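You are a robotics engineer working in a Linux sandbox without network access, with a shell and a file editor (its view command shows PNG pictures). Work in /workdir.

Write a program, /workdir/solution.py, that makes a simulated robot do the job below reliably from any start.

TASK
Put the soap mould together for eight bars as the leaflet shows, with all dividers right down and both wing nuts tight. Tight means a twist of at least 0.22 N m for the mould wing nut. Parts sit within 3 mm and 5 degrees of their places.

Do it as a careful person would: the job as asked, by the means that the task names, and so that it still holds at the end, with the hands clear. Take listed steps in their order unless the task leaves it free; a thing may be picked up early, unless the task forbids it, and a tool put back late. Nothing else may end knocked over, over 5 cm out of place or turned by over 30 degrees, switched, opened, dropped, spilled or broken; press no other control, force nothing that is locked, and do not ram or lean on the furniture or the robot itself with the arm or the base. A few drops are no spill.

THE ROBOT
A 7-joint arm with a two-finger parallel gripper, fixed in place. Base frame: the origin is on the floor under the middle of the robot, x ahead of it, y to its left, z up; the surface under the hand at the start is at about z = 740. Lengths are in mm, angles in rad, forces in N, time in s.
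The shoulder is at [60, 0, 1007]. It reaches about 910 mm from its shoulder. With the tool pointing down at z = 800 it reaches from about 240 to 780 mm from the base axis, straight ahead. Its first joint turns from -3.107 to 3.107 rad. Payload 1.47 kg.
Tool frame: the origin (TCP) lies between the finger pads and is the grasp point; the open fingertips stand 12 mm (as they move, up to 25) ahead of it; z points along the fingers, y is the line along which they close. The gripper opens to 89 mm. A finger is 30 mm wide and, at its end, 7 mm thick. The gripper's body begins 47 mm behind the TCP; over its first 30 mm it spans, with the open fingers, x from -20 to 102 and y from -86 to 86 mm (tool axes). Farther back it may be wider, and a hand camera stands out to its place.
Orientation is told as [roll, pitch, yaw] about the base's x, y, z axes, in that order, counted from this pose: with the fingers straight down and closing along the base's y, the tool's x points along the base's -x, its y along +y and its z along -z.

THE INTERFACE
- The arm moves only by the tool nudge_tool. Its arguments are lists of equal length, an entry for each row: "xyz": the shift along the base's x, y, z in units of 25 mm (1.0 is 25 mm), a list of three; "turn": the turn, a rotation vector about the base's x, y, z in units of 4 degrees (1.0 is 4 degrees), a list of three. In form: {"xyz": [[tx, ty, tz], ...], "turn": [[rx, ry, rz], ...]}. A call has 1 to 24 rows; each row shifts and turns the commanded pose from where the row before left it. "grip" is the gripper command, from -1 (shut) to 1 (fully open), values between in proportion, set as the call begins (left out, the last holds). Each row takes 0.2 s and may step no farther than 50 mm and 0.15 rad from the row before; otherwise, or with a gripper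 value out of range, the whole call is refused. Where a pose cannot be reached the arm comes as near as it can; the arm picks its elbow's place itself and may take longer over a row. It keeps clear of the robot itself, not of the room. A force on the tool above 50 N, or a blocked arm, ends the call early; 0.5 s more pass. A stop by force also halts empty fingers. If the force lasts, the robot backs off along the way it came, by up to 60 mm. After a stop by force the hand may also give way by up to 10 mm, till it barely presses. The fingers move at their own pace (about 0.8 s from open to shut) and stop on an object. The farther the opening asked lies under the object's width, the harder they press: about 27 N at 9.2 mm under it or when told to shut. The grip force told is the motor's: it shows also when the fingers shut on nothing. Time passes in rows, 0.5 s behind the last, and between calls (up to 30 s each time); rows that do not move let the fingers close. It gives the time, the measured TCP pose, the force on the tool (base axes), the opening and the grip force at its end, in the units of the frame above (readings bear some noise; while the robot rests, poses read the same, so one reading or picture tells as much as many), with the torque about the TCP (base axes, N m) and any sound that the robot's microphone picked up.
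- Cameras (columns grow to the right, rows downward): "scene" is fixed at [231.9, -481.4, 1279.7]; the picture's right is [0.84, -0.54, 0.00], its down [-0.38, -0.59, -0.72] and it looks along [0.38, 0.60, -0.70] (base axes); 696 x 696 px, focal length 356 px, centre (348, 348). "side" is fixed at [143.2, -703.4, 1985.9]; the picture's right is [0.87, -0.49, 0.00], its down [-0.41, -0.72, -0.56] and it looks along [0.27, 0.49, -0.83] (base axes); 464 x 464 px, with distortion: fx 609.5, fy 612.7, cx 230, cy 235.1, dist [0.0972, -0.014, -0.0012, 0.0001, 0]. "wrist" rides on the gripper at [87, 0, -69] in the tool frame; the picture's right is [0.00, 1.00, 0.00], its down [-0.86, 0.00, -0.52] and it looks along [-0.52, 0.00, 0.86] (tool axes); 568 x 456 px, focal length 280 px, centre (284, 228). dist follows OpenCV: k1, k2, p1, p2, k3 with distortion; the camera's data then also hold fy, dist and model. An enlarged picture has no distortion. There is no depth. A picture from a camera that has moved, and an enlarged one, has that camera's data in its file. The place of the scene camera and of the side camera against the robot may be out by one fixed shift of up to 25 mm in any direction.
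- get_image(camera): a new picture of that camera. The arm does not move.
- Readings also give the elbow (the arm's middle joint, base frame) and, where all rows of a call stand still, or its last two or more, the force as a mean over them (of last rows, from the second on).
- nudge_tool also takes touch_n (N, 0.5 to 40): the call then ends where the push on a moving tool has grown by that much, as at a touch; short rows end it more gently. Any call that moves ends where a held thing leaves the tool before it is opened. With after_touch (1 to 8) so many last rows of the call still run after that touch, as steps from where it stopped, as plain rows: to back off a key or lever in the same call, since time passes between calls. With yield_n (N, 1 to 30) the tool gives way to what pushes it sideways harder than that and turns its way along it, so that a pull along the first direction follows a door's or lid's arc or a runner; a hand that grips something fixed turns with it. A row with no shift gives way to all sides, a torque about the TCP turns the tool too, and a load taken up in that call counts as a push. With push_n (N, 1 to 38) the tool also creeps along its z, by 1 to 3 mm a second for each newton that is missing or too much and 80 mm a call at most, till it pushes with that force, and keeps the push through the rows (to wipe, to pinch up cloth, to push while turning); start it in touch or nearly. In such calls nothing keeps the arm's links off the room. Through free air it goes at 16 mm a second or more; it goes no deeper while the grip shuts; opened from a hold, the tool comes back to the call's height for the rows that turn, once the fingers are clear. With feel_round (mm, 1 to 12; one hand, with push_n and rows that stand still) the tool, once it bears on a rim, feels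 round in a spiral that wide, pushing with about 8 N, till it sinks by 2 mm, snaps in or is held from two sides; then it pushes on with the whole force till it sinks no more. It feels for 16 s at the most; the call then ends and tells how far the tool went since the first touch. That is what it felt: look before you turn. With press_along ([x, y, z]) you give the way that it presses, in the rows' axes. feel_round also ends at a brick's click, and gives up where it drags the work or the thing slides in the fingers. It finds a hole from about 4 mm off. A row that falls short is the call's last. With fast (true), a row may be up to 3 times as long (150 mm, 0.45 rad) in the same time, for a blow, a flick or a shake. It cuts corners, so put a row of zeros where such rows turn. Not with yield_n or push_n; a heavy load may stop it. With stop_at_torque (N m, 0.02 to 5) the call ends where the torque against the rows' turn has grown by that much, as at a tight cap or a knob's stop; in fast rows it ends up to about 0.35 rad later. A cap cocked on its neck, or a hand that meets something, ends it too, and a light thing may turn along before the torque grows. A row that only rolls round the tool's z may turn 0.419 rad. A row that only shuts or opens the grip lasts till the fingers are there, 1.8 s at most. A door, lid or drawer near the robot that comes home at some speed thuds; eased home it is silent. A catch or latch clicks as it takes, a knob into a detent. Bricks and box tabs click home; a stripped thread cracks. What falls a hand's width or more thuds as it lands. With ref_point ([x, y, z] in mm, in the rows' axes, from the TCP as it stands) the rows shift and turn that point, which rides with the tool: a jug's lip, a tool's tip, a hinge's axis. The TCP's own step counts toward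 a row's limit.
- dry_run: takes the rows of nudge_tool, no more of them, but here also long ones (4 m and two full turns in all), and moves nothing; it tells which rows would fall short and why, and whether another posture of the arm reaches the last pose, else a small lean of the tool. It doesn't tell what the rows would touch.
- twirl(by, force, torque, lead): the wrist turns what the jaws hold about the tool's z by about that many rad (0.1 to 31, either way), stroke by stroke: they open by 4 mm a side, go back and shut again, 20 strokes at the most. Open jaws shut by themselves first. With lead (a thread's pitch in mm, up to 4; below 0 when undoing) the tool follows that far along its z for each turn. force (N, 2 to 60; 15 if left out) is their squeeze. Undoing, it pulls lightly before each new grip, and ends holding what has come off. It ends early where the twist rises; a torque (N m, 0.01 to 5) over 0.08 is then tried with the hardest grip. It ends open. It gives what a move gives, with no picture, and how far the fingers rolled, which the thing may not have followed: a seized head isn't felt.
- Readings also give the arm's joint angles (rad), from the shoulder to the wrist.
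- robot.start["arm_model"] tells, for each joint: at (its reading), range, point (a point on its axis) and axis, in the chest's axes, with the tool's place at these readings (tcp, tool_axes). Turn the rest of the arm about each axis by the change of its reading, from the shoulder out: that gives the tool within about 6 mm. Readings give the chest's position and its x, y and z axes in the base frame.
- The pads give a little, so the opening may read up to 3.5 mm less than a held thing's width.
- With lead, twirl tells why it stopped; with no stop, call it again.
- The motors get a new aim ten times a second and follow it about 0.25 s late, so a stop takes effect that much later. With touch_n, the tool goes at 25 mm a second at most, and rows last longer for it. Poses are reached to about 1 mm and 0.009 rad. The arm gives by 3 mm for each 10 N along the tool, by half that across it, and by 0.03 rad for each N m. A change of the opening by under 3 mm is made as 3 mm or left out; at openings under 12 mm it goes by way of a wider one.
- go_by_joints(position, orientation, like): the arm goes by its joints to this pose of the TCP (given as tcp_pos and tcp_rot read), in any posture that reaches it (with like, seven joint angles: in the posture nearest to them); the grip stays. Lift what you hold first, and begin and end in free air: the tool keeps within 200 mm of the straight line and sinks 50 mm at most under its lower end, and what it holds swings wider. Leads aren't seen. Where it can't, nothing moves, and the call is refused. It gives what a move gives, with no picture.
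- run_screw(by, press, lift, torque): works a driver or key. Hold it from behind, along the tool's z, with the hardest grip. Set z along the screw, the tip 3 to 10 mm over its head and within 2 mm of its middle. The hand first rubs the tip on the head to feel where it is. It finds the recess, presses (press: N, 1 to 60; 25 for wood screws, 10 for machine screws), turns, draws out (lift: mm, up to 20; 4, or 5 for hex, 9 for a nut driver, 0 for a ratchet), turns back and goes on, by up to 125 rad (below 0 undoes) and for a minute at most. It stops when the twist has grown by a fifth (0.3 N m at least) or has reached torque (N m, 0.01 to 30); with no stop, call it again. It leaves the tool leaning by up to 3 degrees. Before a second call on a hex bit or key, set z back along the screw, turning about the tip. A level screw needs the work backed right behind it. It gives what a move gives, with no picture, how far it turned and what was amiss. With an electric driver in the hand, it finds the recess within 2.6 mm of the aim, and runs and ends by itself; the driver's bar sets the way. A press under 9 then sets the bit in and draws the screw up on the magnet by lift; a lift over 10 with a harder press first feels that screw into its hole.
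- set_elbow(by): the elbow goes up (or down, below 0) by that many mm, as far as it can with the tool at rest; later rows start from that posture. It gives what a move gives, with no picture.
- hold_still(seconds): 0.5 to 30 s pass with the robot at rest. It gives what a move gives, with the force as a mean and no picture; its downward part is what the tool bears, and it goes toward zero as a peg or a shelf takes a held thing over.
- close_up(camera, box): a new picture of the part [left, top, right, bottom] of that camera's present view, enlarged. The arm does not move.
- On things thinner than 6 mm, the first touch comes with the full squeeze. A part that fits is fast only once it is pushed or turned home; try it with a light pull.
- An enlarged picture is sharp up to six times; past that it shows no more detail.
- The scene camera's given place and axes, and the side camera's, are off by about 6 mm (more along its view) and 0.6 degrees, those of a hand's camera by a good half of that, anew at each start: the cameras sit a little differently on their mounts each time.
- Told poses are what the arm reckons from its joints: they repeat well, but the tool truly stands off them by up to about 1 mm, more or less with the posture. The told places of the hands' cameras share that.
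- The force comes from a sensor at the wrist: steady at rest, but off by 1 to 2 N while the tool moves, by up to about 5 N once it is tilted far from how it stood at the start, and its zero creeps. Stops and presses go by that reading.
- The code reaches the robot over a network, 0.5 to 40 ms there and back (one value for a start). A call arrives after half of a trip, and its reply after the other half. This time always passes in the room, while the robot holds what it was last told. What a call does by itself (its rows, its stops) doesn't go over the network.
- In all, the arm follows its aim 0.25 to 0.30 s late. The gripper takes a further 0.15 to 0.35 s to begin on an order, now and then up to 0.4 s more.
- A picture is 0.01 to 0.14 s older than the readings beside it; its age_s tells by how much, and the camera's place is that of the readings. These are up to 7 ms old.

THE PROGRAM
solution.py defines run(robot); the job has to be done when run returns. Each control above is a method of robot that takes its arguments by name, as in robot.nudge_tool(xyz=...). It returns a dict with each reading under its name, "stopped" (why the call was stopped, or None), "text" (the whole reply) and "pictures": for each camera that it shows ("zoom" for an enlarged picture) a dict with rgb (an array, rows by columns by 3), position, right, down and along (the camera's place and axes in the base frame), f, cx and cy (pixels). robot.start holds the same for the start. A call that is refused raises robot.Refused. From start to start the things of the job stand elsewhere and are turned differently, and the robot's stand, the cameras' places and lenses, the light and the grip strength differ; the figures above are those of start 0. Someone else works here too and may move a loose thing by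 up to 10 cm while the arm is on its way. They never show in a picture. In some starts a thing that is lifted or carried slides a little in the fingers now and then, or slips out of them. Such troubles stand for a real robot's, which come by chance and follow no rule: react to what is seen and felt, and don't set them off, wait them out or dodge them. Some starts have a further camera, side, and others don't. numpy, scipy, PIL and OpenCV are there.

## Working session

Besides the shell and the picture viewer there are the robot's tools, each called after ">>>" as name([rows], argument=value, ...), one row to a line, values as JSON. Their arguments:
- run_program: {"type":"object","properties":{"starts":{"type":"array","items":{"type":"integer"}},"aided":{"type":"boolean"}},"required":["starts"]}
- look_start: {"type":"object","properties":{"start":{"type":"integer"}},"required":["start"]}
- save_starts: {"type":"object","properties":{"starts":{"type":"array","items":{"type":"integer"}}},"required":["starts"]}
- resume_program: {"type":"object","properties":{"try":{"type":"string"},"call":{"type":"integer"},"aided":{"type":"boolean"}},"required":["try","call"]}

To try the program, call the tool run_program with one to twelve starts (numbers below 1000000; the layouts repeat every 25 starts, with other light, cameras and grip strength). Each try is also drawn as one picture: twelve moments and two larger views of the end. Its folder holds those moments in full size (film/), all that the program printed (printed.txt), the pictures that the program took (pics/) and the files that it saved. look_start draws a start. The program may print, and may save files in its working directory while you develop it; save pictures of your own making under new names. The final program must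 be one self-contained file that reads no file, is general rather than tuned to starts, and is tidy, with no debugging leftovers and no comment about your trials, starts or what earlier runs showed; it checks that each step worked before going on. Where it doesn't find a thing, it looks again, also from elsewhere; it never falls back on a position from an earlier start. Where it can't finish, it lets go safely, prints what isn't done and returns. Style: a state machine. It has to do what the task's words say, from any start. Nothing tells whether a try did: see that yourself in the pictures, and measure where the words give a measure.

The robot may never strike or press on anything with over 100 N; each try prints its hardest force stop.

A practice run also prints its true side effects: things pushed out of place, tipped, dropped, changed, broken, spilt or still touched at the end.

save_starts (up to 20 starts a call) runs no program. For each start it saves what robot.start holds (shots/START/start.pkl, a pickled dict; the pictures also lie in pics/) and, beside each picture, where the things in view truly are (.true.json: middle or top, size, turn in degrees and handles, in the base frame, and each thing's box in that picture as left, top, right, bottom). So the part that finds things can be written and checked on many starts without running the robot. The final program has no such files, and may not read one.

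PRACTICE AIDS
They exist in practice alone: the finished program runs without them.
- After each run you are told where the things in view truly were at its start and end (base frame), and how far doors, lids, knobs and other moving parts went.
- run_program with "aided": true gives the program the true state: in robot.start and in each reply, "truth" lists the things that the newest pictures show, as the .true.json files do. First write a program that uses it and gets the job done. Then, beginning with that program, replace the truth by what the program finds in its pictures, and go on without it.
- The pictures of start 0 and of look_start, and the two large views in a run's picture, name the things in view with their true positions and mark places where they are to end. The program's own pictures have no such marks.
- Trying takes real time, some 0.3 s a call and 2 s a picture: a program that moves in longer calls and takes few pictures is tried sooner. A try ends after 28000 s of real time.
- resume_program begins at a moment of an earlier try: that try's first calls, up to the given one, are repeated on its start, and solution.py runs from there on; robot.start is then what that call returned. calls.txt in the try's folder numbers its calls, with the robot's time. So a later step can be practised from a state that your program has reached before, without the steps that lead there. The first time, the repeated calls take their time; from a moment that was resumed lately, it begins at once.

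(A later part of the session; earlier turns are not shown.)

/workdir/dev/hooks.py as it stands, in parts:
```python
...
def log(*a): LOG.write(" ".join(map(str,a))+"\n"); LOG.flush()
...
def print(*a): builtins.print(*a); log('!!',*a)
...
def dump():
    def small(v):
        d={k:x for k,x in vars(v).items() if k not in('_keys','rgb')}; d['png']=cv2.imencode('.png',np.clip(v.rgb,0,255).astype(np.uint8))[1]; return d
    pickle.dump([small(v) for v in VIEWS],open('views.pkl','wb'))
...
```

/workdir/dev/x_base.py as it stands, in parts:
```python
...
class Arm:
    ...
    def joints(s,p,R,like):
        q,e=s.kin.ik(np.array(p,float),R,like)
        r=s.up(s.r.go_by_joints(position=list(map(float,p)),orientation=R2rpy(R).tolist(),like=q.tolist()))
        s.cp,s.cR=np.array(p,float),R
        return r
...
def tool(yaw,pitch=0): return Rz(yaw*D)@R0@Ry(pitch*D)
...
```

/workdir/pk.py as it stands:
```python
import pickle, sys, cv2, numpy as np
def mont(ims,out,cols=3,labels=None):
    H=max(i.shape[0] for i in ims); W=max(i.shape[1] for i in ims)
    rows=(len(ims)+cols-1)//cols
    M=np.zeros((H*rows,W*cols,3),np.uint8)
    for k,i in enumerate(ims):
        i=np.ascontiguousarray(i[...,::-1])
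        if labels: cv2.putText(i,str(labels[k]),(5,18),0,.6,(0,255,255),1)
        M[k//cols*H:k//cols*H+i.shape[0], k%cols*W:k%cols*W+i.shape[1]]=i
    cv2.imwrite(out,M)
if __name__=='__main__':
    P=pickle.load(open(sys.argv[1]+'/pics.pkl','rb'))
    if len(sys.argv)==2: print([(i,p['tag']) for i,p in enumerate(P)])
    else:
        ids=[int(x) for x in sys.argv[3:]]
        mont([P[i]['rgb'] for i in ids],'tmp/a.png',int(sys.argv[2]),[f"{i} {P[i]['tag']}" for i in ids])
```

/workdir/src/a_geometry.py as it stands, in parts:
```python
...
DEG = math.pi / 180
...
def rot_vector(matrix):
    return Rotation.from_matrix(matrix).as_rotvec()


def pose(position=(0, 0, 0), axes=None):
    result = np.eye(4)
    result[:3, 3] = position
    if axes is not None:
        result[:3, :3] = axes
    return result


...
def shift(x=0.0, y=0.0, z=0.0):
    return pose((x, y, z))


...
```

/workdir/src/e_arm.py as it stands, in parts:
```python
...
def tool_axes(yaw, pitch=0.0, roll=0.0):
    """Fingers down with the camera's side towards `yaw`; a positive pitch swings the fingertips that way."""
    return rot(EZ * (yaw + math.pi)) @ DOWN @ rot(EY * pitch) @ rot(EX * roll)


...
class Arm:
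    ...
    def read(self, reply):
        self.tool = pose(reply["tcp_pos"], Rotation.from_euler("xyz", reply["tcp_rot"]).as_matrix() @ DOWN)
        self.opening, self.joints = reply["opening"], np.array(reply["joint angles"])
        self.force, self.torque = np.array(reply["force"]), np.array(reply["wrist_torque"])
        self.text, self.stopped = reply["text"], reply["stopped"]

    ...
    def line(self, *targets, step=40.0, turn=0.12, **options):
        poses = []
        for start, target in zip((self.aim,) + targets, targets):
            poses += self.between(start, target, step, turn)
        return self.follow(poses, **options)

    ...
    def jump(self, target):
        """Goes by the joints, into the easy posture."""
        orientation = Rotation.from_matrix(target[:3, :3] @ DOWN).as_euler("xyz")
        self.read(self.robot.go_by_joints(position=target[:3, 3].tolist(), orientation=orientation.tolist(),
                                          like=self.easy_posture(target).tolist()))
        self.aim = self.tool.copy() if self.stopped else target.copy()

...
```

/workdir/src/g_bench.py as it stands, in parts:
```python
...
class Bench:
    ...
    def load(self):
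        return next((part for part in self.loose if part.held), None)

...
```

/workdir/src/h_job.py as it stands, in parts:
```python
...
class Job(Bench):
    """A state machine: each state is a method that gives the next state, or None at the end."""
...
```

```bash
cd /workdir && W=230 ./lg runs/016_start0 | sed -n '/== choose/,$p' | head -135
```

```text
== choose #33
== approach #33 LS c0.0 seat
 #34 t59 nudge1{'grip': -0.37} p[526.6 79.7 935.7] F[0. 0.1 0.1] M[-0.01 0.01 0.] o28.4 g0 
 #35 t62 nudge13 p[627.2 247.8 848.7] F[0. -0.1 0.7] M[0.02 -0.01 0.] o28.4 g0 
 #36 t63 nudge1 p[626.3 247.5 848.6] F[0.3 -0.3 0.2] M[0.04 0.05 0.] o28.4 g0 
 best v[9] LS 179/179 e33 [626.92 246.82 796.08 | -0.09 0.08 178.25] d[0.18 0.19 0.06 -0.01 0.01 -0.07]
== take #37
 #38 t64 nudge2 p[626.7 247.1 829.8] F[0. -0.2 0.] M[0.02 0 0.] o28.4 g0 
 #39 t66 nudge9{t5} p[626.9 247. 792.8] F[-0.2 -0.4 0.5] M[0.06 -0.02 0.] o28.4 g0 
 #40 t68 nudge1{'grip': -1.0} p[626.9 247. 792.8] F[0.1 -0.5 0.5] M[0.07 0.02 0.03] o14.0 g27 
 #41 t69 nudge5{t15} p[626.6 247. 818.7] F[-0.1 0 -1.2] M[-0.01 -0.02 0.] o14.0 g27 
== carry #41
 #42 t71 nudge4 p[541.8 146. 865.5] F[0. 0 -1.1] M[0.01 0.01 -0.01] o14.0 g27 
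 #43 t72 nudge2 p[541.8 145.7 830.2] F[0.2 0 -1.3] M[0. 0.03 0.] o14.0 g27 
 fit v[10] LS* 96/104 e18 d[-0.28 0.22 -0.27 0 0.13 -0.11]
 fit v[11] B 230/230 e12 d[0.9 0.38 -0.55 0.02 -0.02 -0.02]; LS* 95/104 e18 d[-0.27 0.1 0.25 0 0.14 0.01]
 fit v[11] B 230/230 e12 d[0.13 0.01 -0.06 0.03 0 0.01]; LS* 94/104 e18 d[0. 0.01 0.06 0 0.1 -0.]
 #46 t74 nudge5{t3} p[541. 146.2 817.4] F[0.1 0 -1.2] M[0.01 0.03 -0.01] o14.0 g27 
 fit v[12] B 207/208 e14 d[-0.16 0.22 -0.01 0.04 0.02 0.04]; LS* 100/104 e18 d[-0.24 0.05 0.18 0 0.07 -0.]
 fit v[12] B 208/209 e14 d[0.07 0 -0.03 0.03 0.02 0.01]; LS* 102/106 e18 d[0. 0 0.04 0 0.09 -0.]
== enter #47
 #48 t76 nudge2 p[538.2 146.3 815.7] F[-0.1 -0.5 -1.4] M[0.06 0.01 0.] o14.0 g26 
 #49 t78 nudge8{t2.5, 'stop_at_torque': 0.14} p[539.2 146.1 813.4] F[0.3 -1.6 -1.] M[-0.08 0.04 -0.09] o14.0 g27 
 #50 t79 nudge4{t3} p[542.5 145.8 813.1] F[-0.4 -1.3 -1.6] M[-0.13 0.04 -0.06] o14.0 g27 
 #51 t80 nudge1 p[542.5 145.9 813.3] F[-0.7 -1.4 -1.7] M[-0.12 0.03 -0.07] o14.0 g26 
 #52 t82 nudge8{t2.5, 'stop_at_torque': 0.14} p[541.6 145.8 811.3] F[0.2 -1. -0.9] M[-0.05 -0.02 -0.05] o14.0 g27 TOUCH8
 #53 t83 nudge1 p[542.2 145.7 813.3] F[-0.6 -1.2 -1.3] M[-0.11 0.05 -0.08] o14.0 g27 
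 #54 t84 nudge1 p[542.2 145.7 813.3] F[-0.6 -1. -1.9] M[-0.11 0.05 -0.07] o14.0 g27 
 #55 t87 nudge8{t2.5, 'stop_at_torque': 0.14} p[541. 144.6 810.2] F[0.4 0 -1.2] M[0. 0.05 0.01] o14.0 g27 
== sink #55
 #56 t88 nudge2{t6} p[541. 144.9 810.7] F[2.6 -0.5 -0.6] M[-0.05 0.01 0.02] o14.0 g27 
 #57 t89 nudge3{t7} p[540.6 145.1 807.9] F[0.7 -0.2 -0.1] M[-0.06 -0.17 -0.03] o14.0 g27 TOUCH3
== release #57 excess 1.2
 #58 t91 nudge1{'grip': -0.37} p[539.6 145.5 808.] F[0.2 -0.1 0.] M[0.02 0.03 0.01] o27.6 g0 
 #59 t92 nudge6 p[540. 145.5 863.2] F[0.8 0.1 0.] M[-0.02 0.11 -0.01] o27.6 g0 
 fit v[13] B 319/319 e31 d[-0.02 -0.33 0.07 -0.07 -0.02 -0.01]
 fit v[13] B 319/319 e31 d[0. -0.09 0.06 0.03 0.01 0.]; LS 170/179 e27 d[-0.07 0.15 0.02 0 0 0.]
== choose #60
== approach #60 LS c0.0 seat
 #61 t94 nudge1{'grip': -0.37} p[540.1 145.5 862.9] F[0.4 0.4 -0.2] M[-0.06 0.06 -0.01] o27.6 g0 
 #62 t97 nudge13 p[407.5 456.2 854.9] F[0. 0.1 -0.1] M[-0.01 -0.01 0.01] o27.6 g0 
 #63 t98 nudge1 p[407.2 455.9 850.5] F[0.3 0 -0.1] M[0.01 0.04 0.] o27.6 g0 
 best v[14] LS 180/180 e33 [408.07 454.40 800.06 | 0.02 -1.82 -45.85] d[-0.33 -0.16 0.7 -0.03 -0.09 0.06]
== take #64
 #65 t99 nudge2 p[407.3 456.1 833.1] F[0.3 0.2 0.2] M[-0.03 0.04 0.01] o27.6 g0 
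 #66 t101 nudge9{t5} p[408.6 454.5 796.9] F[-0.1 0 0.2] M[0. -0.01 0.] o27.6 g0 
 #67 t102 nudge1{'grip': -1.0} p[408.7 454.5 797.] F[0. -0.1 0.1] M[0.03 0.02 0.02] o14.0 g27 
 #68 t104 nudge5{t15} p[408.7 454.3 822.] F[0. 0.2 -1.6] M[-0.03 0.01 -0.01] o14.0 g27 
== carry #68
 #69 t110 nudge24 p[438.8 10.9 904.6] F[-0.4 -0.3 -1.5] M[0.03 -0.06 -0.01] o14.0 g27 
 #70 t111 nudge2 p[515.6 13.1 904.6] F[0.1 0 -1.5] M[0.01 0.02 0.] o14.0 g26 
 #71 t112 set_e{'by': 100} p[515.9 12.7 904.7] F[0.2 -0.3 -1.1] M[0.05 0.03 -0.01] o14.0 g27 
 #72 t114 nudge4 p[517.1 13.9 829.9] F[0.1 0.1 -1.6] M[-0.02 0.02 0.] o14.0 g27 
 fit v[15] LS* 97/104 e18 d[0.01 -0.19 0.02 0 -0.11 -0.13]
 fit v[16] B 57/57 e0 d[0.63 -0.44 0.13 0 0.02 -0.1]; LS* 97/104 e18 d[0.06 -0.06 0.04 0 0.03 -0.01]
 fit v[16] B 57/57 e0 d[-0.03 0.01 0.06 0 0.01 -0.01]; LS 50/50 e6 d[0 0 -0.01 0.02 0 0.06]; LS* 97/104 e18 d[0. -0.01 0.04 0 -0.07 -0.]
 #75 t116 nudge4{t3} p[515.3 14.6 817.6] F[0. 0.1 -1.1] M[-0.01 0.01 0.] o14.0 g27 
 fit v[17] B 52/53 e0 d[0.17 -0.15 -0.12 0 0.01 -0.03]; LS* 100/104 e18 d[0.2 -0.04 0.16 0 -0.09 -0.01]
 fit v[17] B 52/53 e0 d[-0.01 -0.01 0.03 0 0.01 -0.01]; LS 25/25 e6 d[0.01 0.05 -0.01 0 0. 0.02]; LS* 100/104 e18 d[-0.02 0 0.02 0 -0.05 -0.]
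== enter #76
 #77 t117 nudge2 p[513.8 15.8 815.9] F[0.2 0 -1.2] M[0. 0.04 -0.01] o14.0 g27 
 #78 t119 nudge8{t2.5, 'stop_at_torque': 0.14} p[514.5 15.4 814.] F[0.2 -0.3 -1.2] M[0.03 0.01 -0.02] o14.0 g27 
 #79 t121 nudge4{t3} p[517.7 14.1 813.7] F[0.2 -2. -1.4] M[-0.02 0.04 -0.09] o14.0 g27 
 #80 t122 nudge1 p[518.1 14.7 813.4] F[-0.9 -1.9 -0.4] M[-0.11 0.04 -0.1] o14.0 g27 
 #81 t124 nudge8{t2.5, 'stop_at_torque': 0.14} p[517.9 14.4 812.5] F[-0.3 -0.5 0.1] M[-0.05 -0.05 -0.01] o14.0 g27 TOUCH8
 #82 t124 nudge1 p[517.8 14.5 813.] F[0. 0.3 -1.3] M[-0.05 -0.01 0.] o14.0 g27 
 #83 t125 nudge1 p[518.1 15.1 813.2] F[0. -0.1 -1.] M[-0.08 -0.02 -0.05] o14.0 g27 
 #84 t127 nudge8{t2.5, 'stop_at_torque': 0.14} p[518.1 15.2 813.1] F[0.2 -0.3 -1.2] M[0.03 0.02 -0.01] o14.0 g27 TOUCH7
 #85 t128 nudge1 p[517.2 14. 812.8] F[0.2 -0.1 -1.2] M[0.02 0.04 0.] o14.0 g27 
 #86 t129 nudge1 p[516.4 13.2 812.6] F[0.2 0.3 -1.3] M[-0.04 0.03 -0.01] o14.0 g27 
 #87 t131 nudge8{t2.5, 'stop_at_torque': 0.14} p[516.7 13.5 811.3] F[0.2 0 -1.2] M[-0.03 0 -0.02] o14.0 g27 stopped in row 7: the torque grew by the amount asked; the commanded pose is now the measured one
 #88 t132 nudge1 p[517.4 12.9 812.5] F[0.1 0.7 -1.2] M[0.04 -0.07 0.] o14.0 g27 
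 #89 t133 nudge1 p[517.9 13.9 812.5] F[0.1 -0.1 -1.1] M[0. -0.03 0.] o14.0 g27 
 #90 t135 nudge8{t2.5, 'stop_at_torque': 0.14} p[517.2 13.8 810.9] F[1.8 -0.2 -0.8] M[-0.02 0.09 0.] o14.0 g27 stopped in row 8: the torque grew by the amount asked; the commanded pose is now the measured one
 #91 t136 nudge1 p[516.8 14. 813.5] F[0.1 0.5 -1.3] M[-0.04 0.03 0.01] o14.0 g27 
 #92 t137 nudge2 p[517.7 12.7 813.] F[0.5 1.1 -1.5] M[0.04 -0.05 0.04] o14.0 g27 
 #93 t139 nudge8{t2.5, 'stop_at_torque': 0.14} p[516.7 12.8 812.2] F[0.2 0.6 -1.4] M[0.02 0.05 -0.01] o14.0 g27 TOUCH7
 #94 t140 nudge1 p[517.8 12.8 813.1] F[0.2 0.8 -1.1] M[-0.03 0 0.01] o14.0 g27 
!! Setback: the long side does not find its second groove
== recover #94
 #95 t141 hold_{'seconds': 0.5} p[517.8 12.8 813.1] F[0.1 0.7 -1.4] M[-0.02 -0.03 0.01] o14.0 g27 
 #96 t143 nudge10 p[517.7 12.6 873.6] F[0.4 0.2 -1.6] M[-0.03 0.06 -0.01] o14.0 g27 
== carry #96
 #97 t144 nudge2 p[515.4 13.7 867.4] F[0.1 0.1 -1.3] M[-0.02 0.02 0.] o14.0 g27 
 #98 t145 set_e{'by': 100} p[515.2 13.8 867.4] F[-0.1 0 -1.2] M[0.01 0 0.] o14.0 g28 
 #99 t146 nudge2 p[515.7 12.9 829.5] F[0. -0.1 -1.1] M[0. -0.01 0.] o14.0 g27 
 fit v[18] LS* 95/101 e18 d[0.31 -0.01 0.09 0 0.62 -0.02]
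 fit v[19] B 55/55 e0 d[-0.56 0.24 -0.21 0.01 -0.01 0.01]; LS* 96/101 e18 d[-0.04 -0.01 -0.07 0 -0.02 -0.01]
 fit v[19] B 55/55 e0 d[0.03 -0.02 -0.01 0 0 -0.]; LS 47/47 e6 d[0. 0.04 -0.01 0.02 0 -0.03]; LS* 95/102 e17 d[0.02 0 0.06 0 0.08 -0.]
 #102 t148 nudge5{t3} p[515.3 12.5 817.] F[0. 0 -1.1] M[-0.01 0.01 -0.01] o14.0 g27 
 fit v[20] B 51/51 e1 d[0.52 -0.03 0.43 -0.01 -0.01 -0.07]; LS* 97/101 e18 d[0.09 -0.03 0.03 0 -0.23 -0.01]
 fit v[20] B 51/51 e1 d[-0.15 0.04 0.05 0 0 0.02]; LS 22/22 e6 d[0.02 -0.03 0 0.02 0 0.01]; LS* 98/102 e18 d[0.05 0 0.04 0 -0.05 -0.]
== enter #103
 #104 t149 nudge2 p[513.5 13.8 816.1] F[0.5 -0.1 -1.1] M[0.03 0.09 -0.01] o14.0 g27 
 #105 t151 nudge8{t2.5, 'stop_at_torque': 0.14} p[513.8 13.9 813.9] F[0. 0.9 -1.2] M[0.02 0 0.06] o14.0 g27 
 #106 t153 nudge4{t3} p[517.2 12.8 813.5] F[0.6 1.5 -2.1] M[0.02 0.04 0.08] o14.0 g27 
 #107 t154 nudge1 p[517.2 12.9 813.5] F[0.7 1.7 -1.9] M[0.03 0.04 0.1] o14.0 g26 
 #108 t156 nudge8{t2.5, 'stop_at_torque': 0.14} p[516.6 13.4 812.1] F[0.7 1.3 -0.7] M[0.03 -0.02 0.03] o14.0 g27 TOUCH8
 #109 t157 nudge1 p[517.6 12.3 813.7] F[0. 0.1 -1.3] M[-0.02 0 0.] o14.0 g27 
 #110 t158 nudge1 p[517.4 12.7 813.7] F[0. 0.2 -1.3] M[-0.03 0 0.] o14.0 g27 
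 #111 t160 nudge8{t2.5, 'stop_at_torque': 0.14} p[516.6 13.2 811.2] F[0.3 0.2 -1.3] M[0. 0.05 -0.03] o14.0 g27 
== sink #111
 #112 t161 nudge2{t6} p[515.6 13.2 810.8] F[2. 1.2 -0.7] M[-0.02 0.06 -0.05] o14.0 g27 
 #113 t162 nudge3{t7} p[515.9 13. 807.9] F[2.2 1.2 3.3] M[-0.03 0.17 -0.05] o14.0 g27 
== release #113 excess 0.5
 #114 t164 nudge1{'grip': -0.37} p[515.9 13. 807.9] F[-0.1 0.5 -0.1] M[-0.07 -0.01 0.] o27.6 g0 
 #115 t166 nudge6 p[514.8 13.2 861.1] F[0.3 0.2 -0.1] M[-0.04 0.04 -0.02] o27.6 g0 
 fit v[21] B 77/89 e19 d[-1.13 1.01 0.27 -0.07 0 0.11]
 fit v[21] B 88/88 e18 d[-0.29 -0.42 0.04 -0.01 0.04 -0.04]; LS 101/101 e15 d[0.29 0.41 -0.02 0.06 0 0.04]; LS 179/179 e33 d[-0.1 -0.43 0.02 0 0 0.03]
== choose #116
== approach #116 SE c0.0 seat
 #117 t168 nudge1{'grip': -0.41} p[514.4 12.8 860.3] F[0.1 0.3 0.1] M[-0.05 0.03 -0.02] o27.6 g0 
 #118 t170 nudge11 p[513.4 -313.4 857.7] F[0.6 0.1 0.] M[0. 0.08 -0.01] o27.6 g0 
 #119 t172 set_e{'by': 100} p[512.1 -314. 857.4] F[0. 0 0.4] M[0.01 0 -0.01] o27.6 g0 
 #120 t172 nudge1 p[512.9 -314.2 849.2] F[0.1 0.1 0.1] M[-0.03 0.02 -0.01] o27.6 g0 
 best v[22] SE 100/100 e18 [534.52 -313.22 795.66 | -0.00 -0.06 -0.06] d[0.39 -0.94 0.02 0.01 -0.09 -0.05]
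== take #121
 #122 t173 nudge2 p[513.2 -314.8 829.7] F[0. 0.1 0.5] M[-0.01 0 -0.01] o27.6 g0 
 #123 t176 nudge9{t5} p[512.5 -315.4 793.9] F[0.3 0.4 0.5] M[-0.05 0.06 0.] o27.6 g0 
 #124 t177 nudge1{'grip': -1.0} p[513.3 -313.6 793.4] F[0.9 3. 0.4] M[0.01 0.07 -0.07] o12.0 g27 
 #125 t179 nudge5{t15} p[512.6 -315.4 819.7] F[-0.1 0.6 -0.4] M[-0.1 -0.01 -0.01] o12.0 g26 
== carry #125
 #126 t182 nudge15 p[630.4 35.8 902.8] F[0. 0.2 -0.5] M[-0.04 0 -0.02] o12.0 g26 
 #127 t184 nudge2 p[630.4 35.5 876.6] F[-0.1 0.6 -0.3] M[-0.1 -0.01 -0.01] o12.0 g27 
 fit v[23] SE* 53/64 e12 d[0.12 -0.18 -0.6 0 0.67 -0.1]
 best v[23] SE 62/65 e18 [21.29 0.30 -1.37 | 179.99 -5.95 0.07] d[-0.07 -0.12 -0.04 -0.01 4.65 0.03]
 fit v[24] B 67/67 e56 d[-0.07 -0.38 -0.14 0.04 -0.06 0.2]; SE* 60/66 e15 d[0.03 -0.05 0.07 0 0.01 0.01]
 fit v[24] B 68/82 e56 d[0. 0.05 -0.1 0.01 -0.01 -0.03]; LS 104/108 e22 d[0.04 -0.02 -0.04 0 0 0.04]; LS 112/113 e18 d[-0.11 -0.02 0.01 -0.02 0 0.12]; SE* 62/65 e18 d[-0.02 -0.01 -0.04 0 -0.06 -0.]
 #130 t186 nudge5{t3} p[630.8 36.8 863.4] F[-0.2 0 -0.7] M[-0.01 -0.02 -0.02] o12.0 g27 
 fit v[25] B 134/134 e52 d[-0.26 -0.04 0.03 0.04 0.12 -0.06]; SE* 56/65 e12 d[-0.03 -0.01 -0.06 0 -0.92 0.02]
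 fit v[25] B 131/132 e53 d[-0.29 -0.04 0 0.01 0.02 0.03]; LS 96/98 e18 d[0.4 -0.03 0 0. 0 -0.12]; LS 104/105 e18 d[-0.37 0.03 0.03 0.01 0 0.01]; SE* 56/65 e12 d[0.02 0 0.03 0 -0.08 0.]
== enter #131
 #132 t188 nudge2 p[630.6 35.2 862.6] F[0.2 0.5 -0.7] M[-0.09 0.03 -0.02] o12.0 g27 
 #133 t190 nudge8{t2.5, 'stop_at_torque': 0.14} p[630.7 36.7 860.9] F[0. 0.4 -0.4] M[-0.08 0.01 -0.02] o12.0 g27 
 #134 t191 nudge4{t3} p[630.8 39.2 860.4] F[0.2 0.1 -0.6] M[-0.04 0.03 -0.02] o12.0 g27 
```

```bash
cd /workdir && W=200 ./lg runs/016_start0 | sed -n '/== enter #131/,$p' | head -48; ./sv 2 1.4 016_start0:23 016_start0:25 016_start0:26 016_start0:29n
```

```text
== enter #131
 #132 t188 nudge2 p[630.6 35.2 862.6] F[0.2 0.5 -0.7] M[-0.09 0.03 -0.02] o12.0 g27 
 #133 t190 nudge8{t2.5, 'stop_at_torque': 0.14} p[630.7 36.7 860.9] F[0. 0.4 -0.4] M[-0.08 0.01 -0.02] o12.0 g27 
 #134 t191 nudge4{t3} p[630.8 39.2 860.4] F[0.2 0.1 -0.6] M[-0.04 0.03 -0.02] o12.0 g27 
 #135 t192 nudge1 p[630.8 39.1 860.5] F[0. -0.1 -0.7] M[-0.01 0 -0.02] o12.0 g27 
 #136 t194 nudge8{t2.5, 'stop_at_torque': 0.14} p[630.6 38.1 857.3] F[0. 0 -0.9] M[0. 0 -0.02] o12.0 g27 
== sink #136
 #137 t195 nudge2{t6} p[630.9 36.6 855.9] F[0.1 0.6 -0.4] M[-0.09 0.05 -0.03] o12.0 g27 
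 #138 t200 nudge24{t7} p[631.2 36.8 819.6] F[-0.2 0.2 0.7] M[-0.02 0.03 0.02] o12.0 g27 TOUCH23
 #139 t201 nudge1 p[630.2 37.2 821.5] F[0.2 0.3 -0.5] M[-0.05 0.01 -0.01] o12.0 g27 
 #140 t202 nudge4{t6} p[630.5 39.2 822.3] F[-0.5 0.2 1.] M[0.06 -0.06 -0.01] o12.0 g27 
 #141 t204 nudge9{t7} p[630.7 39. 819.7] F[-0.2 0 1.] M[0.09 -0.01 0.01] o12.0 g27 TOUCH6
 #142 t205 nudge1 p[630.4 39. 821.4] F[0. 0.4 -0.9] M[-0.06 0.01 -0.02] o12.0 g27 
 #143 t206 nudge2{t6} p[629.9 37.6 821.3] F[0.9 0.4 -0.7] M[-0.07 -0.01 0.03] o12.0 g27 
 #144 t207 nudge9{t7} p[630.2 37.5 819.3] F[-0.3 0 0.8] M[0.03 0 -0.01] o12.0 g26 TOUCH5
 #145 t208 nudge1 p[630. 37.7 821.1] F[0.2 0.2 -0.6] M[-0.03 0.04 -0.01] o12.0 g27 
 #146 t209 nudge2{t6} p[629.8 38. 821.2] F[1.7 -0.2 -0.9] M[-0.03 0.01 0.06] o12.0 g27 
 #147 t210 nudge9{t7} p[630.1 38.3 819.5] F[1.2 -0.1 0.5] M[-0.1 0.03 0.03] o12.0 g26 TOUCH5
 #148 t211 nudge1 p[629.7 38.8 820.7] F[2.4 -0.3 -0.9] M[-0.03 -0.07 0.05] o12.0 g27 
 #149 t212 nudge2{t6} p[630.4 38.4 820.7] F[-0.1 0.8 -0.7] M[-0.11 -0.02 -0.02] o12.0 g27 
 #150 t214 nudge9{t7} p[631.6 38.3 819.4] F[-0.4 0.2 0.2] M[-0.02 0 0.] o12.0 g27 TOUCH5
 #151 t215 nudge1 p[630.2 38.9 821.1] F[0. 0.4 -0.8] M[-0.05 0.01 -0.02] o12.0 g27 
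 #152 t216 nudge3{t6} p[630.4 40.4 821.] F[0.4 0.2 -0.8] M[-0.03 -0.03 0.] o12.0 g27 
 #153 t217 nudge9{t7} p[631.3 40.2 819.6] F[0.3 0.4 0.6] M[-0.05 0 -0.01] o12.0 g27 TOUCH5
 #154 t218 nudge1 p[630.7 39.7 821.5] F[0.7 0.3 -1.] M[-0.06 0 0.] o12.0 g26 
 #155 t220 nudge4{t6} p[630.1 36.3 821.3] F[0.5 0.3 -0.4] M[-0.06 0.06 0.] o12.0 g27 
 #156 t221 nudge9{t7} p[630.7 37. 819.3] F[0. 0.2 0.4] M[-0.04 0.01 -0.02] o12.0 g27 TOUCH5
!! Setback: the short end does not go right down
== recover #156
 #157 t222 hold_{'seconds': 0.5} p[630.7 37. 819.3] F[0.3 0.6 0.] M[-0.09 0.03 -0.01] o12.0 g27 
 #158 t225 nudge10 p[630.3 36.7 879.1] F[-0.1 0.3 -0.8] M[-0.06 -0.01 -0.02] o12.0 g27 
== carry #158
 #159 t226 nudge2 p[630. 39.1 900.1] F[0.3 0.4 -0.9] M[-0.07 0.04 -0.01] o12.0 g27 
 #160 t227 nudge2 p[630.3 39.1 874.] F[0.3 0.5 -0.4] M[-0.08 0.05 -0.01] o12.0 g27 
 fit v[26] SE* 5/66 e5 d[0.19 0 -0.32 0 -0.2 0.]
 best v[26] SE 38/64 e13 [9.82 0.43 -16.94 | -179.98 13.54 0.09] d[-12.89 -0.07 14.92 0.02 -18.23 -0.05]
!! Setback: the short end has shifted in the fingers
== recover #161
 #162 t229 hold_{'seconds': 0.5} p[630.1 39.1 874.1] F[0.2 0.1 -0.4] M[-0.03 0.03 -0.01] o12.0 g27 
 #163 t232 nudge10 p[630.4 38.9 933.8] F[0. 0.5 -1.] M[-0.08 0 -0.02] o12.0 g27 
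== carry #163
 #164 t233 nudge5 p[632.1 45.8 888.9] F[-0.2 0.4 -0.5] M[-0.06 -0.01 0.01] o12.0 g26 
 #165 t234 nudge2 p[631.2 46.4 862.6] F[0. 0.5 -0.5] M[-0.06 0.01 0.] o12.0 g27 
 fit v[27] SE* 30/63 e9 d[0.16 0.01 1.05 0 0.92 0.]
 best v[27] SE 54/63 e18 [9.01 0.39 -9.78 | 179.99 17.11 0.02] d[-2.49 0.04 -7.87 -0.01 -4.49 0.07]
 fit v[28] B 57/66 e44 d[-0.12 -0.51 -0.19 -0.01 -0.01 0.08]; SE* 54/63 e18 d[-0.23 0 -0.15 0 0.04 0.02]
 fit v[28] B 48/51 e45 d[0.39 0.09 0.03 0 -0.01 -0.1]; LS 78/83 e15 d[-0.34 0.03 0.02 -0.01 0 0.2]; LS 112/112 e18 d[0.08 0.19 -0.02 -0.05 0 -0.05]; SE* 51/63 e18 d[0.08 0 0.05 0 -0.01 0.01]
 #168 t236 nudge2{t3} p[632.4 49.3 857.9] F[0.2 0.5 -1.1] M[-0.1 0.04 0.01] o12.0 g27 
```

View /workdir/tmp/a.png

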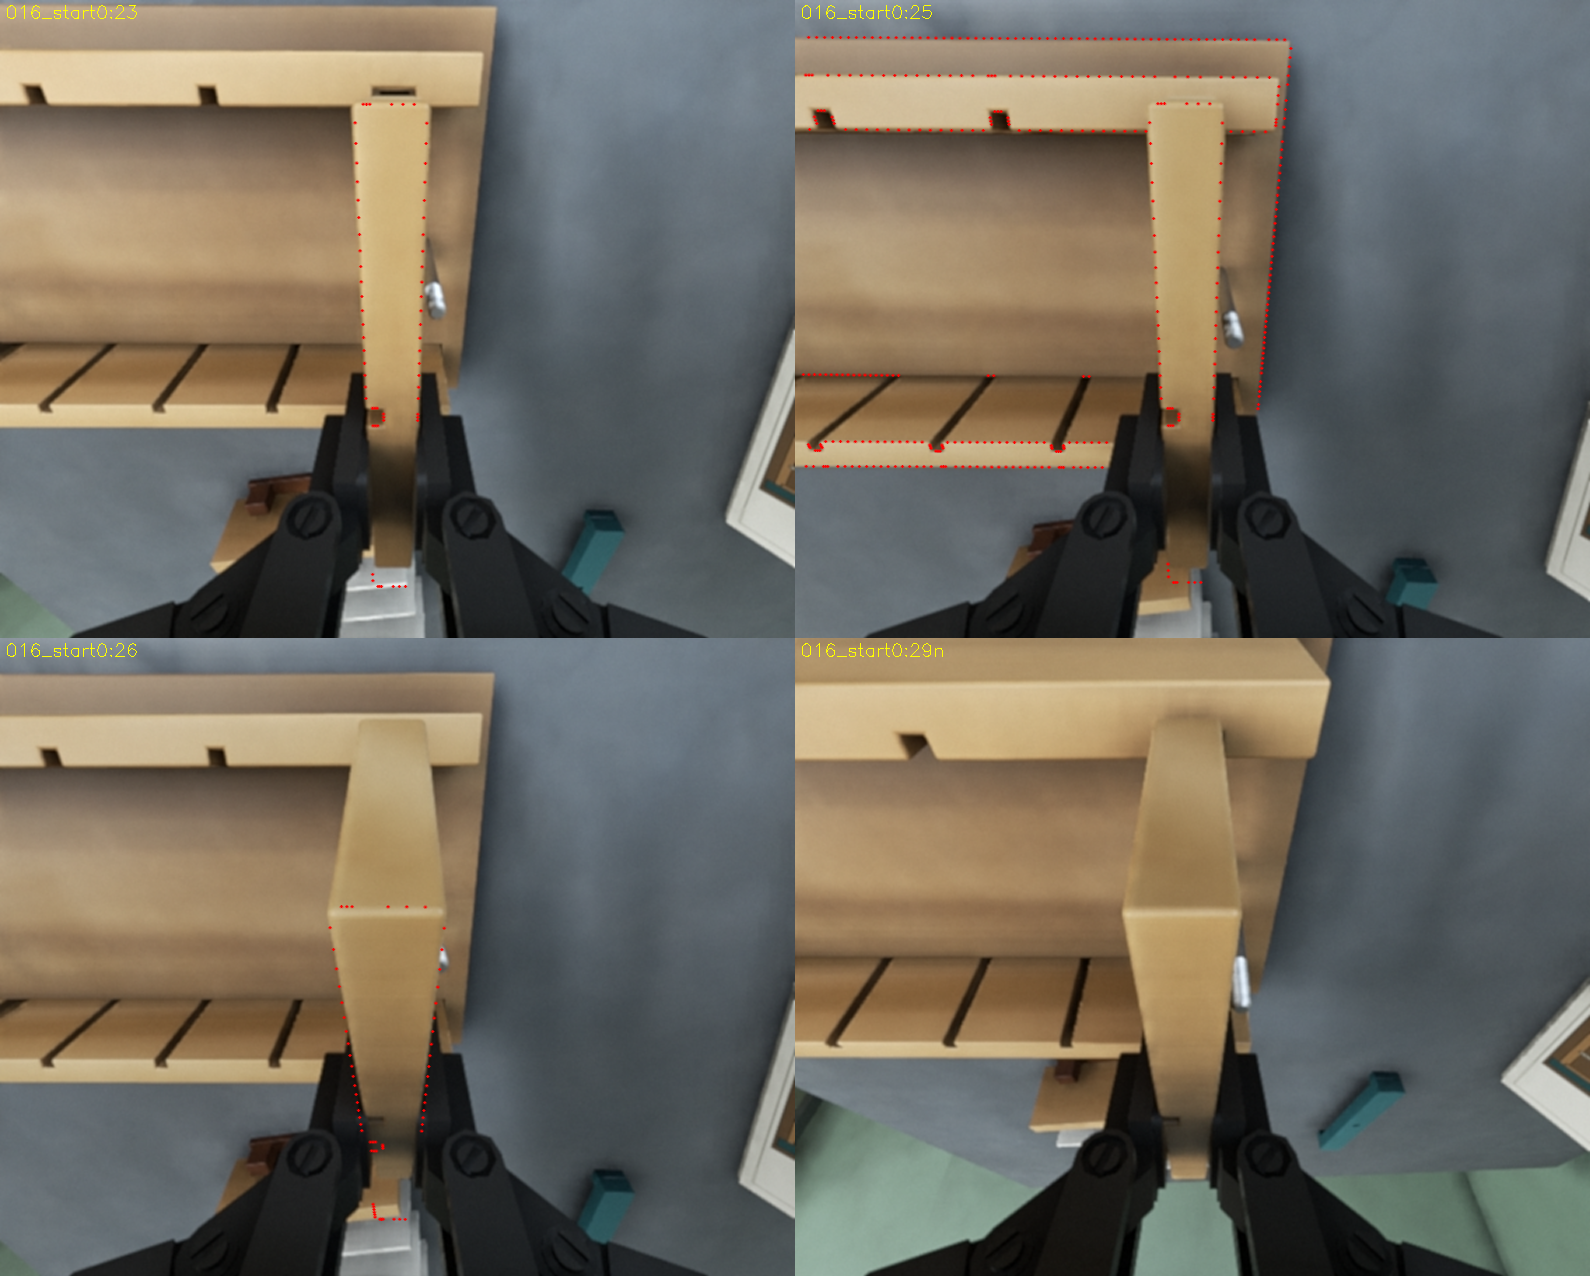

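```bash
cd /workdir && sed -n '50,58p;117,124p' runs/016_start0/calls.txt | cut -c1-330; grep -h -o "stopped in row.*" runs/016_start0/log.txt | sed 's/row [0-9]*//; s/[0-9.]* N//g' | sort | uniq -c | sort -rn | head
```

```text
50 79.4 s nudge_tool
51 80.2 s nudge_tool
52 82.4 s nudge_tool
53 83.2 s nudge_tool
54 84.0 s nudge_tool
55 86.9 s nudge_tool
56 87.9 s nudge_tool
57 89.4 s nudge_tool
58 90.6 s nudge_tool
117 167.5 s nudge_tool
118 170.3 s nudge_tool
119 171.6 s set_elbow
120 172.4 s nudge_tool
121 172.4 s get_image
122 173.4 s nudge_tool
123 175.8 s nudge_tool
124 177.2 s nudge_tool
    156 stopped in : the force on the tool changed by as much as was asked; the commanded pose now lies on the row's line, as far along as the tool got
      3 stopped in : the torque grew by the amount asked; the commanded pose is now the measured one
```

```bash
cd /workdir && cat > dev/x9.py <<'E'
def survey(self):
    arm=self.arm; OUT=[]
    T=pose((520,14,900),tool_axes(1.3)); arm.jump(T); log(arm.text[-300:]); arm.line(T)
    def rec(tag): OUT.append((tag,arm.aim.copy(),arm.tool.copy(),arm.joints.copy()))
    for ax in range(3):
        for k in list(range(0,14))+list(range(14,-1,-1)):
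            arm.line(shift(*(np.eye(3)[ax]*0.25*k))@T); rec(ax)
    arm.read(arm.robot.set_elbow(by=20)); log(arm.text[-300:]); rec(5)
    arm.line(T); rec(5)
    rng=np.random.default_rng(0)
    for k in range(60):
        arm.line(shift(*rng.normal(size=3)*8)@T); rec(6)
        if k%3==0: arm.line(T); rec(7)
    pickle.dump(OUT,open('exp.pkl','wb'))
Job.survey=survey
E
./mk dev/x9.py
```

```text
(no output)
```

>>> run_program(starts=[0])

```text
start 0: the program ran to its end; ended at 134 s after 171 calls; force stops 0; side effects: none; picture: runs/017_start0/film.png
truly, at the start (base frame, mm): soap mould base middle [529.0, 79.0, 786.0], turned -11.0 degrees; long mould side middle [409.0, 455.0, 772.0], turned -46.0 degrees; long mould side middle [627.0, 248.0, 768.0], turned 178.0 degrees; short mould end middle [535.0, -137.0, 771.0], turned -180.0 degrees; short mould end middle [535.0, -313.0, 771.0], turned 0.0 degrees; long divider middle [535.0, 382.0, 771.0], turned -90.0 degrees; cross divider middle [535.0, -181.0, 771.0], turned 0.0 degrees; cross divider middle [535.0, -225.0, 771.0], turned 0.0 degrees; cross divider middle [535.0, -269.0, 771.0], turned 0.0 degrees; teal clamp bar middle [742.0, 292.0, 750.0], turned -3.0 degrees; teal clamp bar middle [740.0, -289.0, 750.0], turned 76.0 degrees; mould wing nut middle [533.0, -462.0, 748.0], turned 54.0 degrees; mould wing nut middle [550.0, -377.0, 748.0], turned -15.0 degrees
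truly, at the end (base frame, mm): soap mould base middle [529.0, 79.0, 786.0], turned -11.0 degrees; long mould side middle [409.0, 455.0, 772.0], turned -46.0 degrees; long mould side middle [627.0, 248.0, 768.0], turned 178.0 degrees; short mould end middle [535.0, -137.0, 771.0], turned -180.0 degrees; short mould end middle [535.0, -313.0, 771.0], turned 0.0 degrees; long divider middle [535.0, 382.0, 771.0], turned -90.0 degrees; cross divider middle [535.0, -181.0, 771.0], turned 0.0 degrees; cross divider middle [535.0, -225.0, 771.0], turned 0.0 degrees; cross divider middle [535.0, -269.0, 771.0], turned 0.0 degrees; teal clamp bar middle [742.0, 292.0, 750.0], turned -3.0 degrees; teal clamp bar middle [740.0, -289.0, 750.0], turned 76.0 degrees; mould wing nut middle [533.0, -462.0, 748.0], turned 54.0 degrees; mould wing nut middle [550.0, -377.0, 748.0], turned -15.0 degrees; soap mould leaflet middle [957.0, -23.0, 873.0], turned -89.0 degrees
```

```bash
cd /workdir && grep -v '^  #' runs/017_start0/log.txt | cut -c1-200; python3 - <<'E'
exec(open('/workdir/dev/util.py').read())
O=pickle.load(open('runs/017_start0/exp.pkl','rb')); T=O[0][1]
for ax in range(3):
    print(ax,np.array([o[2][ax,3]-T[ax,3] for o in O if o[0]==ax]).round(1))
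for o in O[29:44]: print((o[2][:3,3]-T[:3,3]).round(1),(rot_vector(o[2][:3,:3]@T[:3,:3].T)/DEG).round(2),np.round((o[3]-O[0][3])*1000).astype(int))
for t in (5,6,7):
    E=np.array([np.r_[o[2][:3,3]-o[1][:3,3],rot_vector(o[2][:3,:3]@o[1][:3,:3].T)/DEG] for o in O if o[0]==t]); print(t,E.mean(0),E.std(0),np.abs(E-E.mean(0)).max(0))
E
```

```text
== survey #0
0.002, -1.843]
force: [-0.5, 0.0, 0.1]
wrist_torque: [-0.01, -0.08, 0.01]
opening: 88.8
gripper_force: 0.1
joint angles: [0.227, 0.047, -0.199, 2.19, 0.012, 0.901, -1.278]
elbow: [125.9, 5.0, 1297.0]
chest position: [-0.1, -0.1, 1007.0]
chest axes: [[1.0, 0.0, 0.0], [0.0, 1.0, 0.0], [0.0, 0.0, 1.0]]
, 0.002, -1.841]
force: [0.2, -0.1, 0.3]
wrist_torque: [0.01, 0.03, 0.0]
opening: 88.8
gripper_force: 0.1
joint angles: [0.227, 0.047, -0.197, 2.192, 0.012, 0.901, -1.278]
elbow: [125.9, 5.0, 1297.1]
chest position: [-0.1, -0.1, 1007.0]
chest axes: [[1.0, 0.0, 0.0], [0.0, 1.0, 0.0], [0.0, 0.0, 1.0]]
cpu 0.4258558
0 [-0.2 -0.2 -0.2 -0.2  0.7  0.7  0.7  1.4  1.3  2.1  2.1  2.1  2.1  2.1  2.1  2.1  2.1  2.1  2.1  2.1  2.1  1.4  1.4  1.4  0.9  0.9  0.9 -0.2 -0.2]
1 [0.2 0.2 0.2 0.2 0.2 1.1 1.  1.  1.6 1.5 1.5 2.5 2.4 2.4 2.4 2.4 2.4 2.4 2.4 1.8 1.7 1.7 1.7 1.1 1.1 0.2 0.3 0.3 0.3]
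2 [0.  0.  0.  0.  1.2 1.1 1.1 1.1 1.1 2.3 2.2 2.2 2.2 2.2 3.2 3.1 1.9 2.  2.  2.  2.  0.9 0.9 1.  1.  1.  0.1 0.2 0.2]
[-0.2  0.2  0. ] [ 0.05 -0.25  0.03] [0 0 0 2 0 0 0]
[-0.2  0.2  0.1] [ 0.05 -0.25  0.03] [0 0 0 0 0 0 0]
[-0.2  0.2  0.1] [ 0.05 -0.25  0.03] [0 0 0 0 0 0 0]
[-0.2  0.2  0. ] [ 0.05 -0.25  0.03] [0 0 0 2 0 0 0]
[-0.2  0.2  0. ] [ 0.05 -0.25  0.03] [0 0 0 2 0 0 0]
[0.3 1.1 0.2] [ 0.05 -0.25  0.15] [ 2  2  2 -1  0  0  1]
[0.3 1.  0.2] [ 0.05 -0.25  0.03] [ 2  2  2 -1  0  0  1]
[0.3 1.  0.3] [ 0.05 -0.25  0.03] [ 2  2  2 -1  0  0  1]
[-0.6  1.6 -0.2] [ 0.05 -0.25  0.15] [ 2 -2  2  2 -2  0  3]
[-0.6  1.5 -0.2] [ 0.05 -0.25  0.03] [ 2 -2  2  2 -2  0  3]
[-0.6  1.5 -0.3] [ 0.05 -0.25  0.03] [ 2 -2  2  2 -2  0  3]
[ 0.2  2.5 -0.2] [ 0.05 -0.25  0.15] [3 0 4 0 0 0 5]
[ 0.2  2.4 -0.2] [ 0.05 -0.25  0.03] [3 0 4 0 0 0 5]
[ 0.2  2.4 -0.1] [ 0.05 -0.25  0.03] [3 0 4 0 0 0 5]
[ 0.2  2.4 -0.1] [ 0.05 -0.25  0.03] [3 0 4 0 0 0 5]
5 [-0.1   0.3   0.2   0.05 -0.25  0.03] [0. 0. 0. 0. 0. 0.] [0. 0. 0. 0. 0. 0.]
6 [-0.28 -0.22 -0.19 -0.03 -0.1   0.09] [0.33 0.37 0.38 0.04 0.08 0.04] [0.78 0.95 0.93 0.11 0.21 0.06]
7 [-0.21 -0.07 -0.21 -0.01 -0.08  0.07] [0.27 0.31 0.34 0.02 0.08 0.05] [0.5  0.73 0.82 0.06 0.17 0.09]
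```

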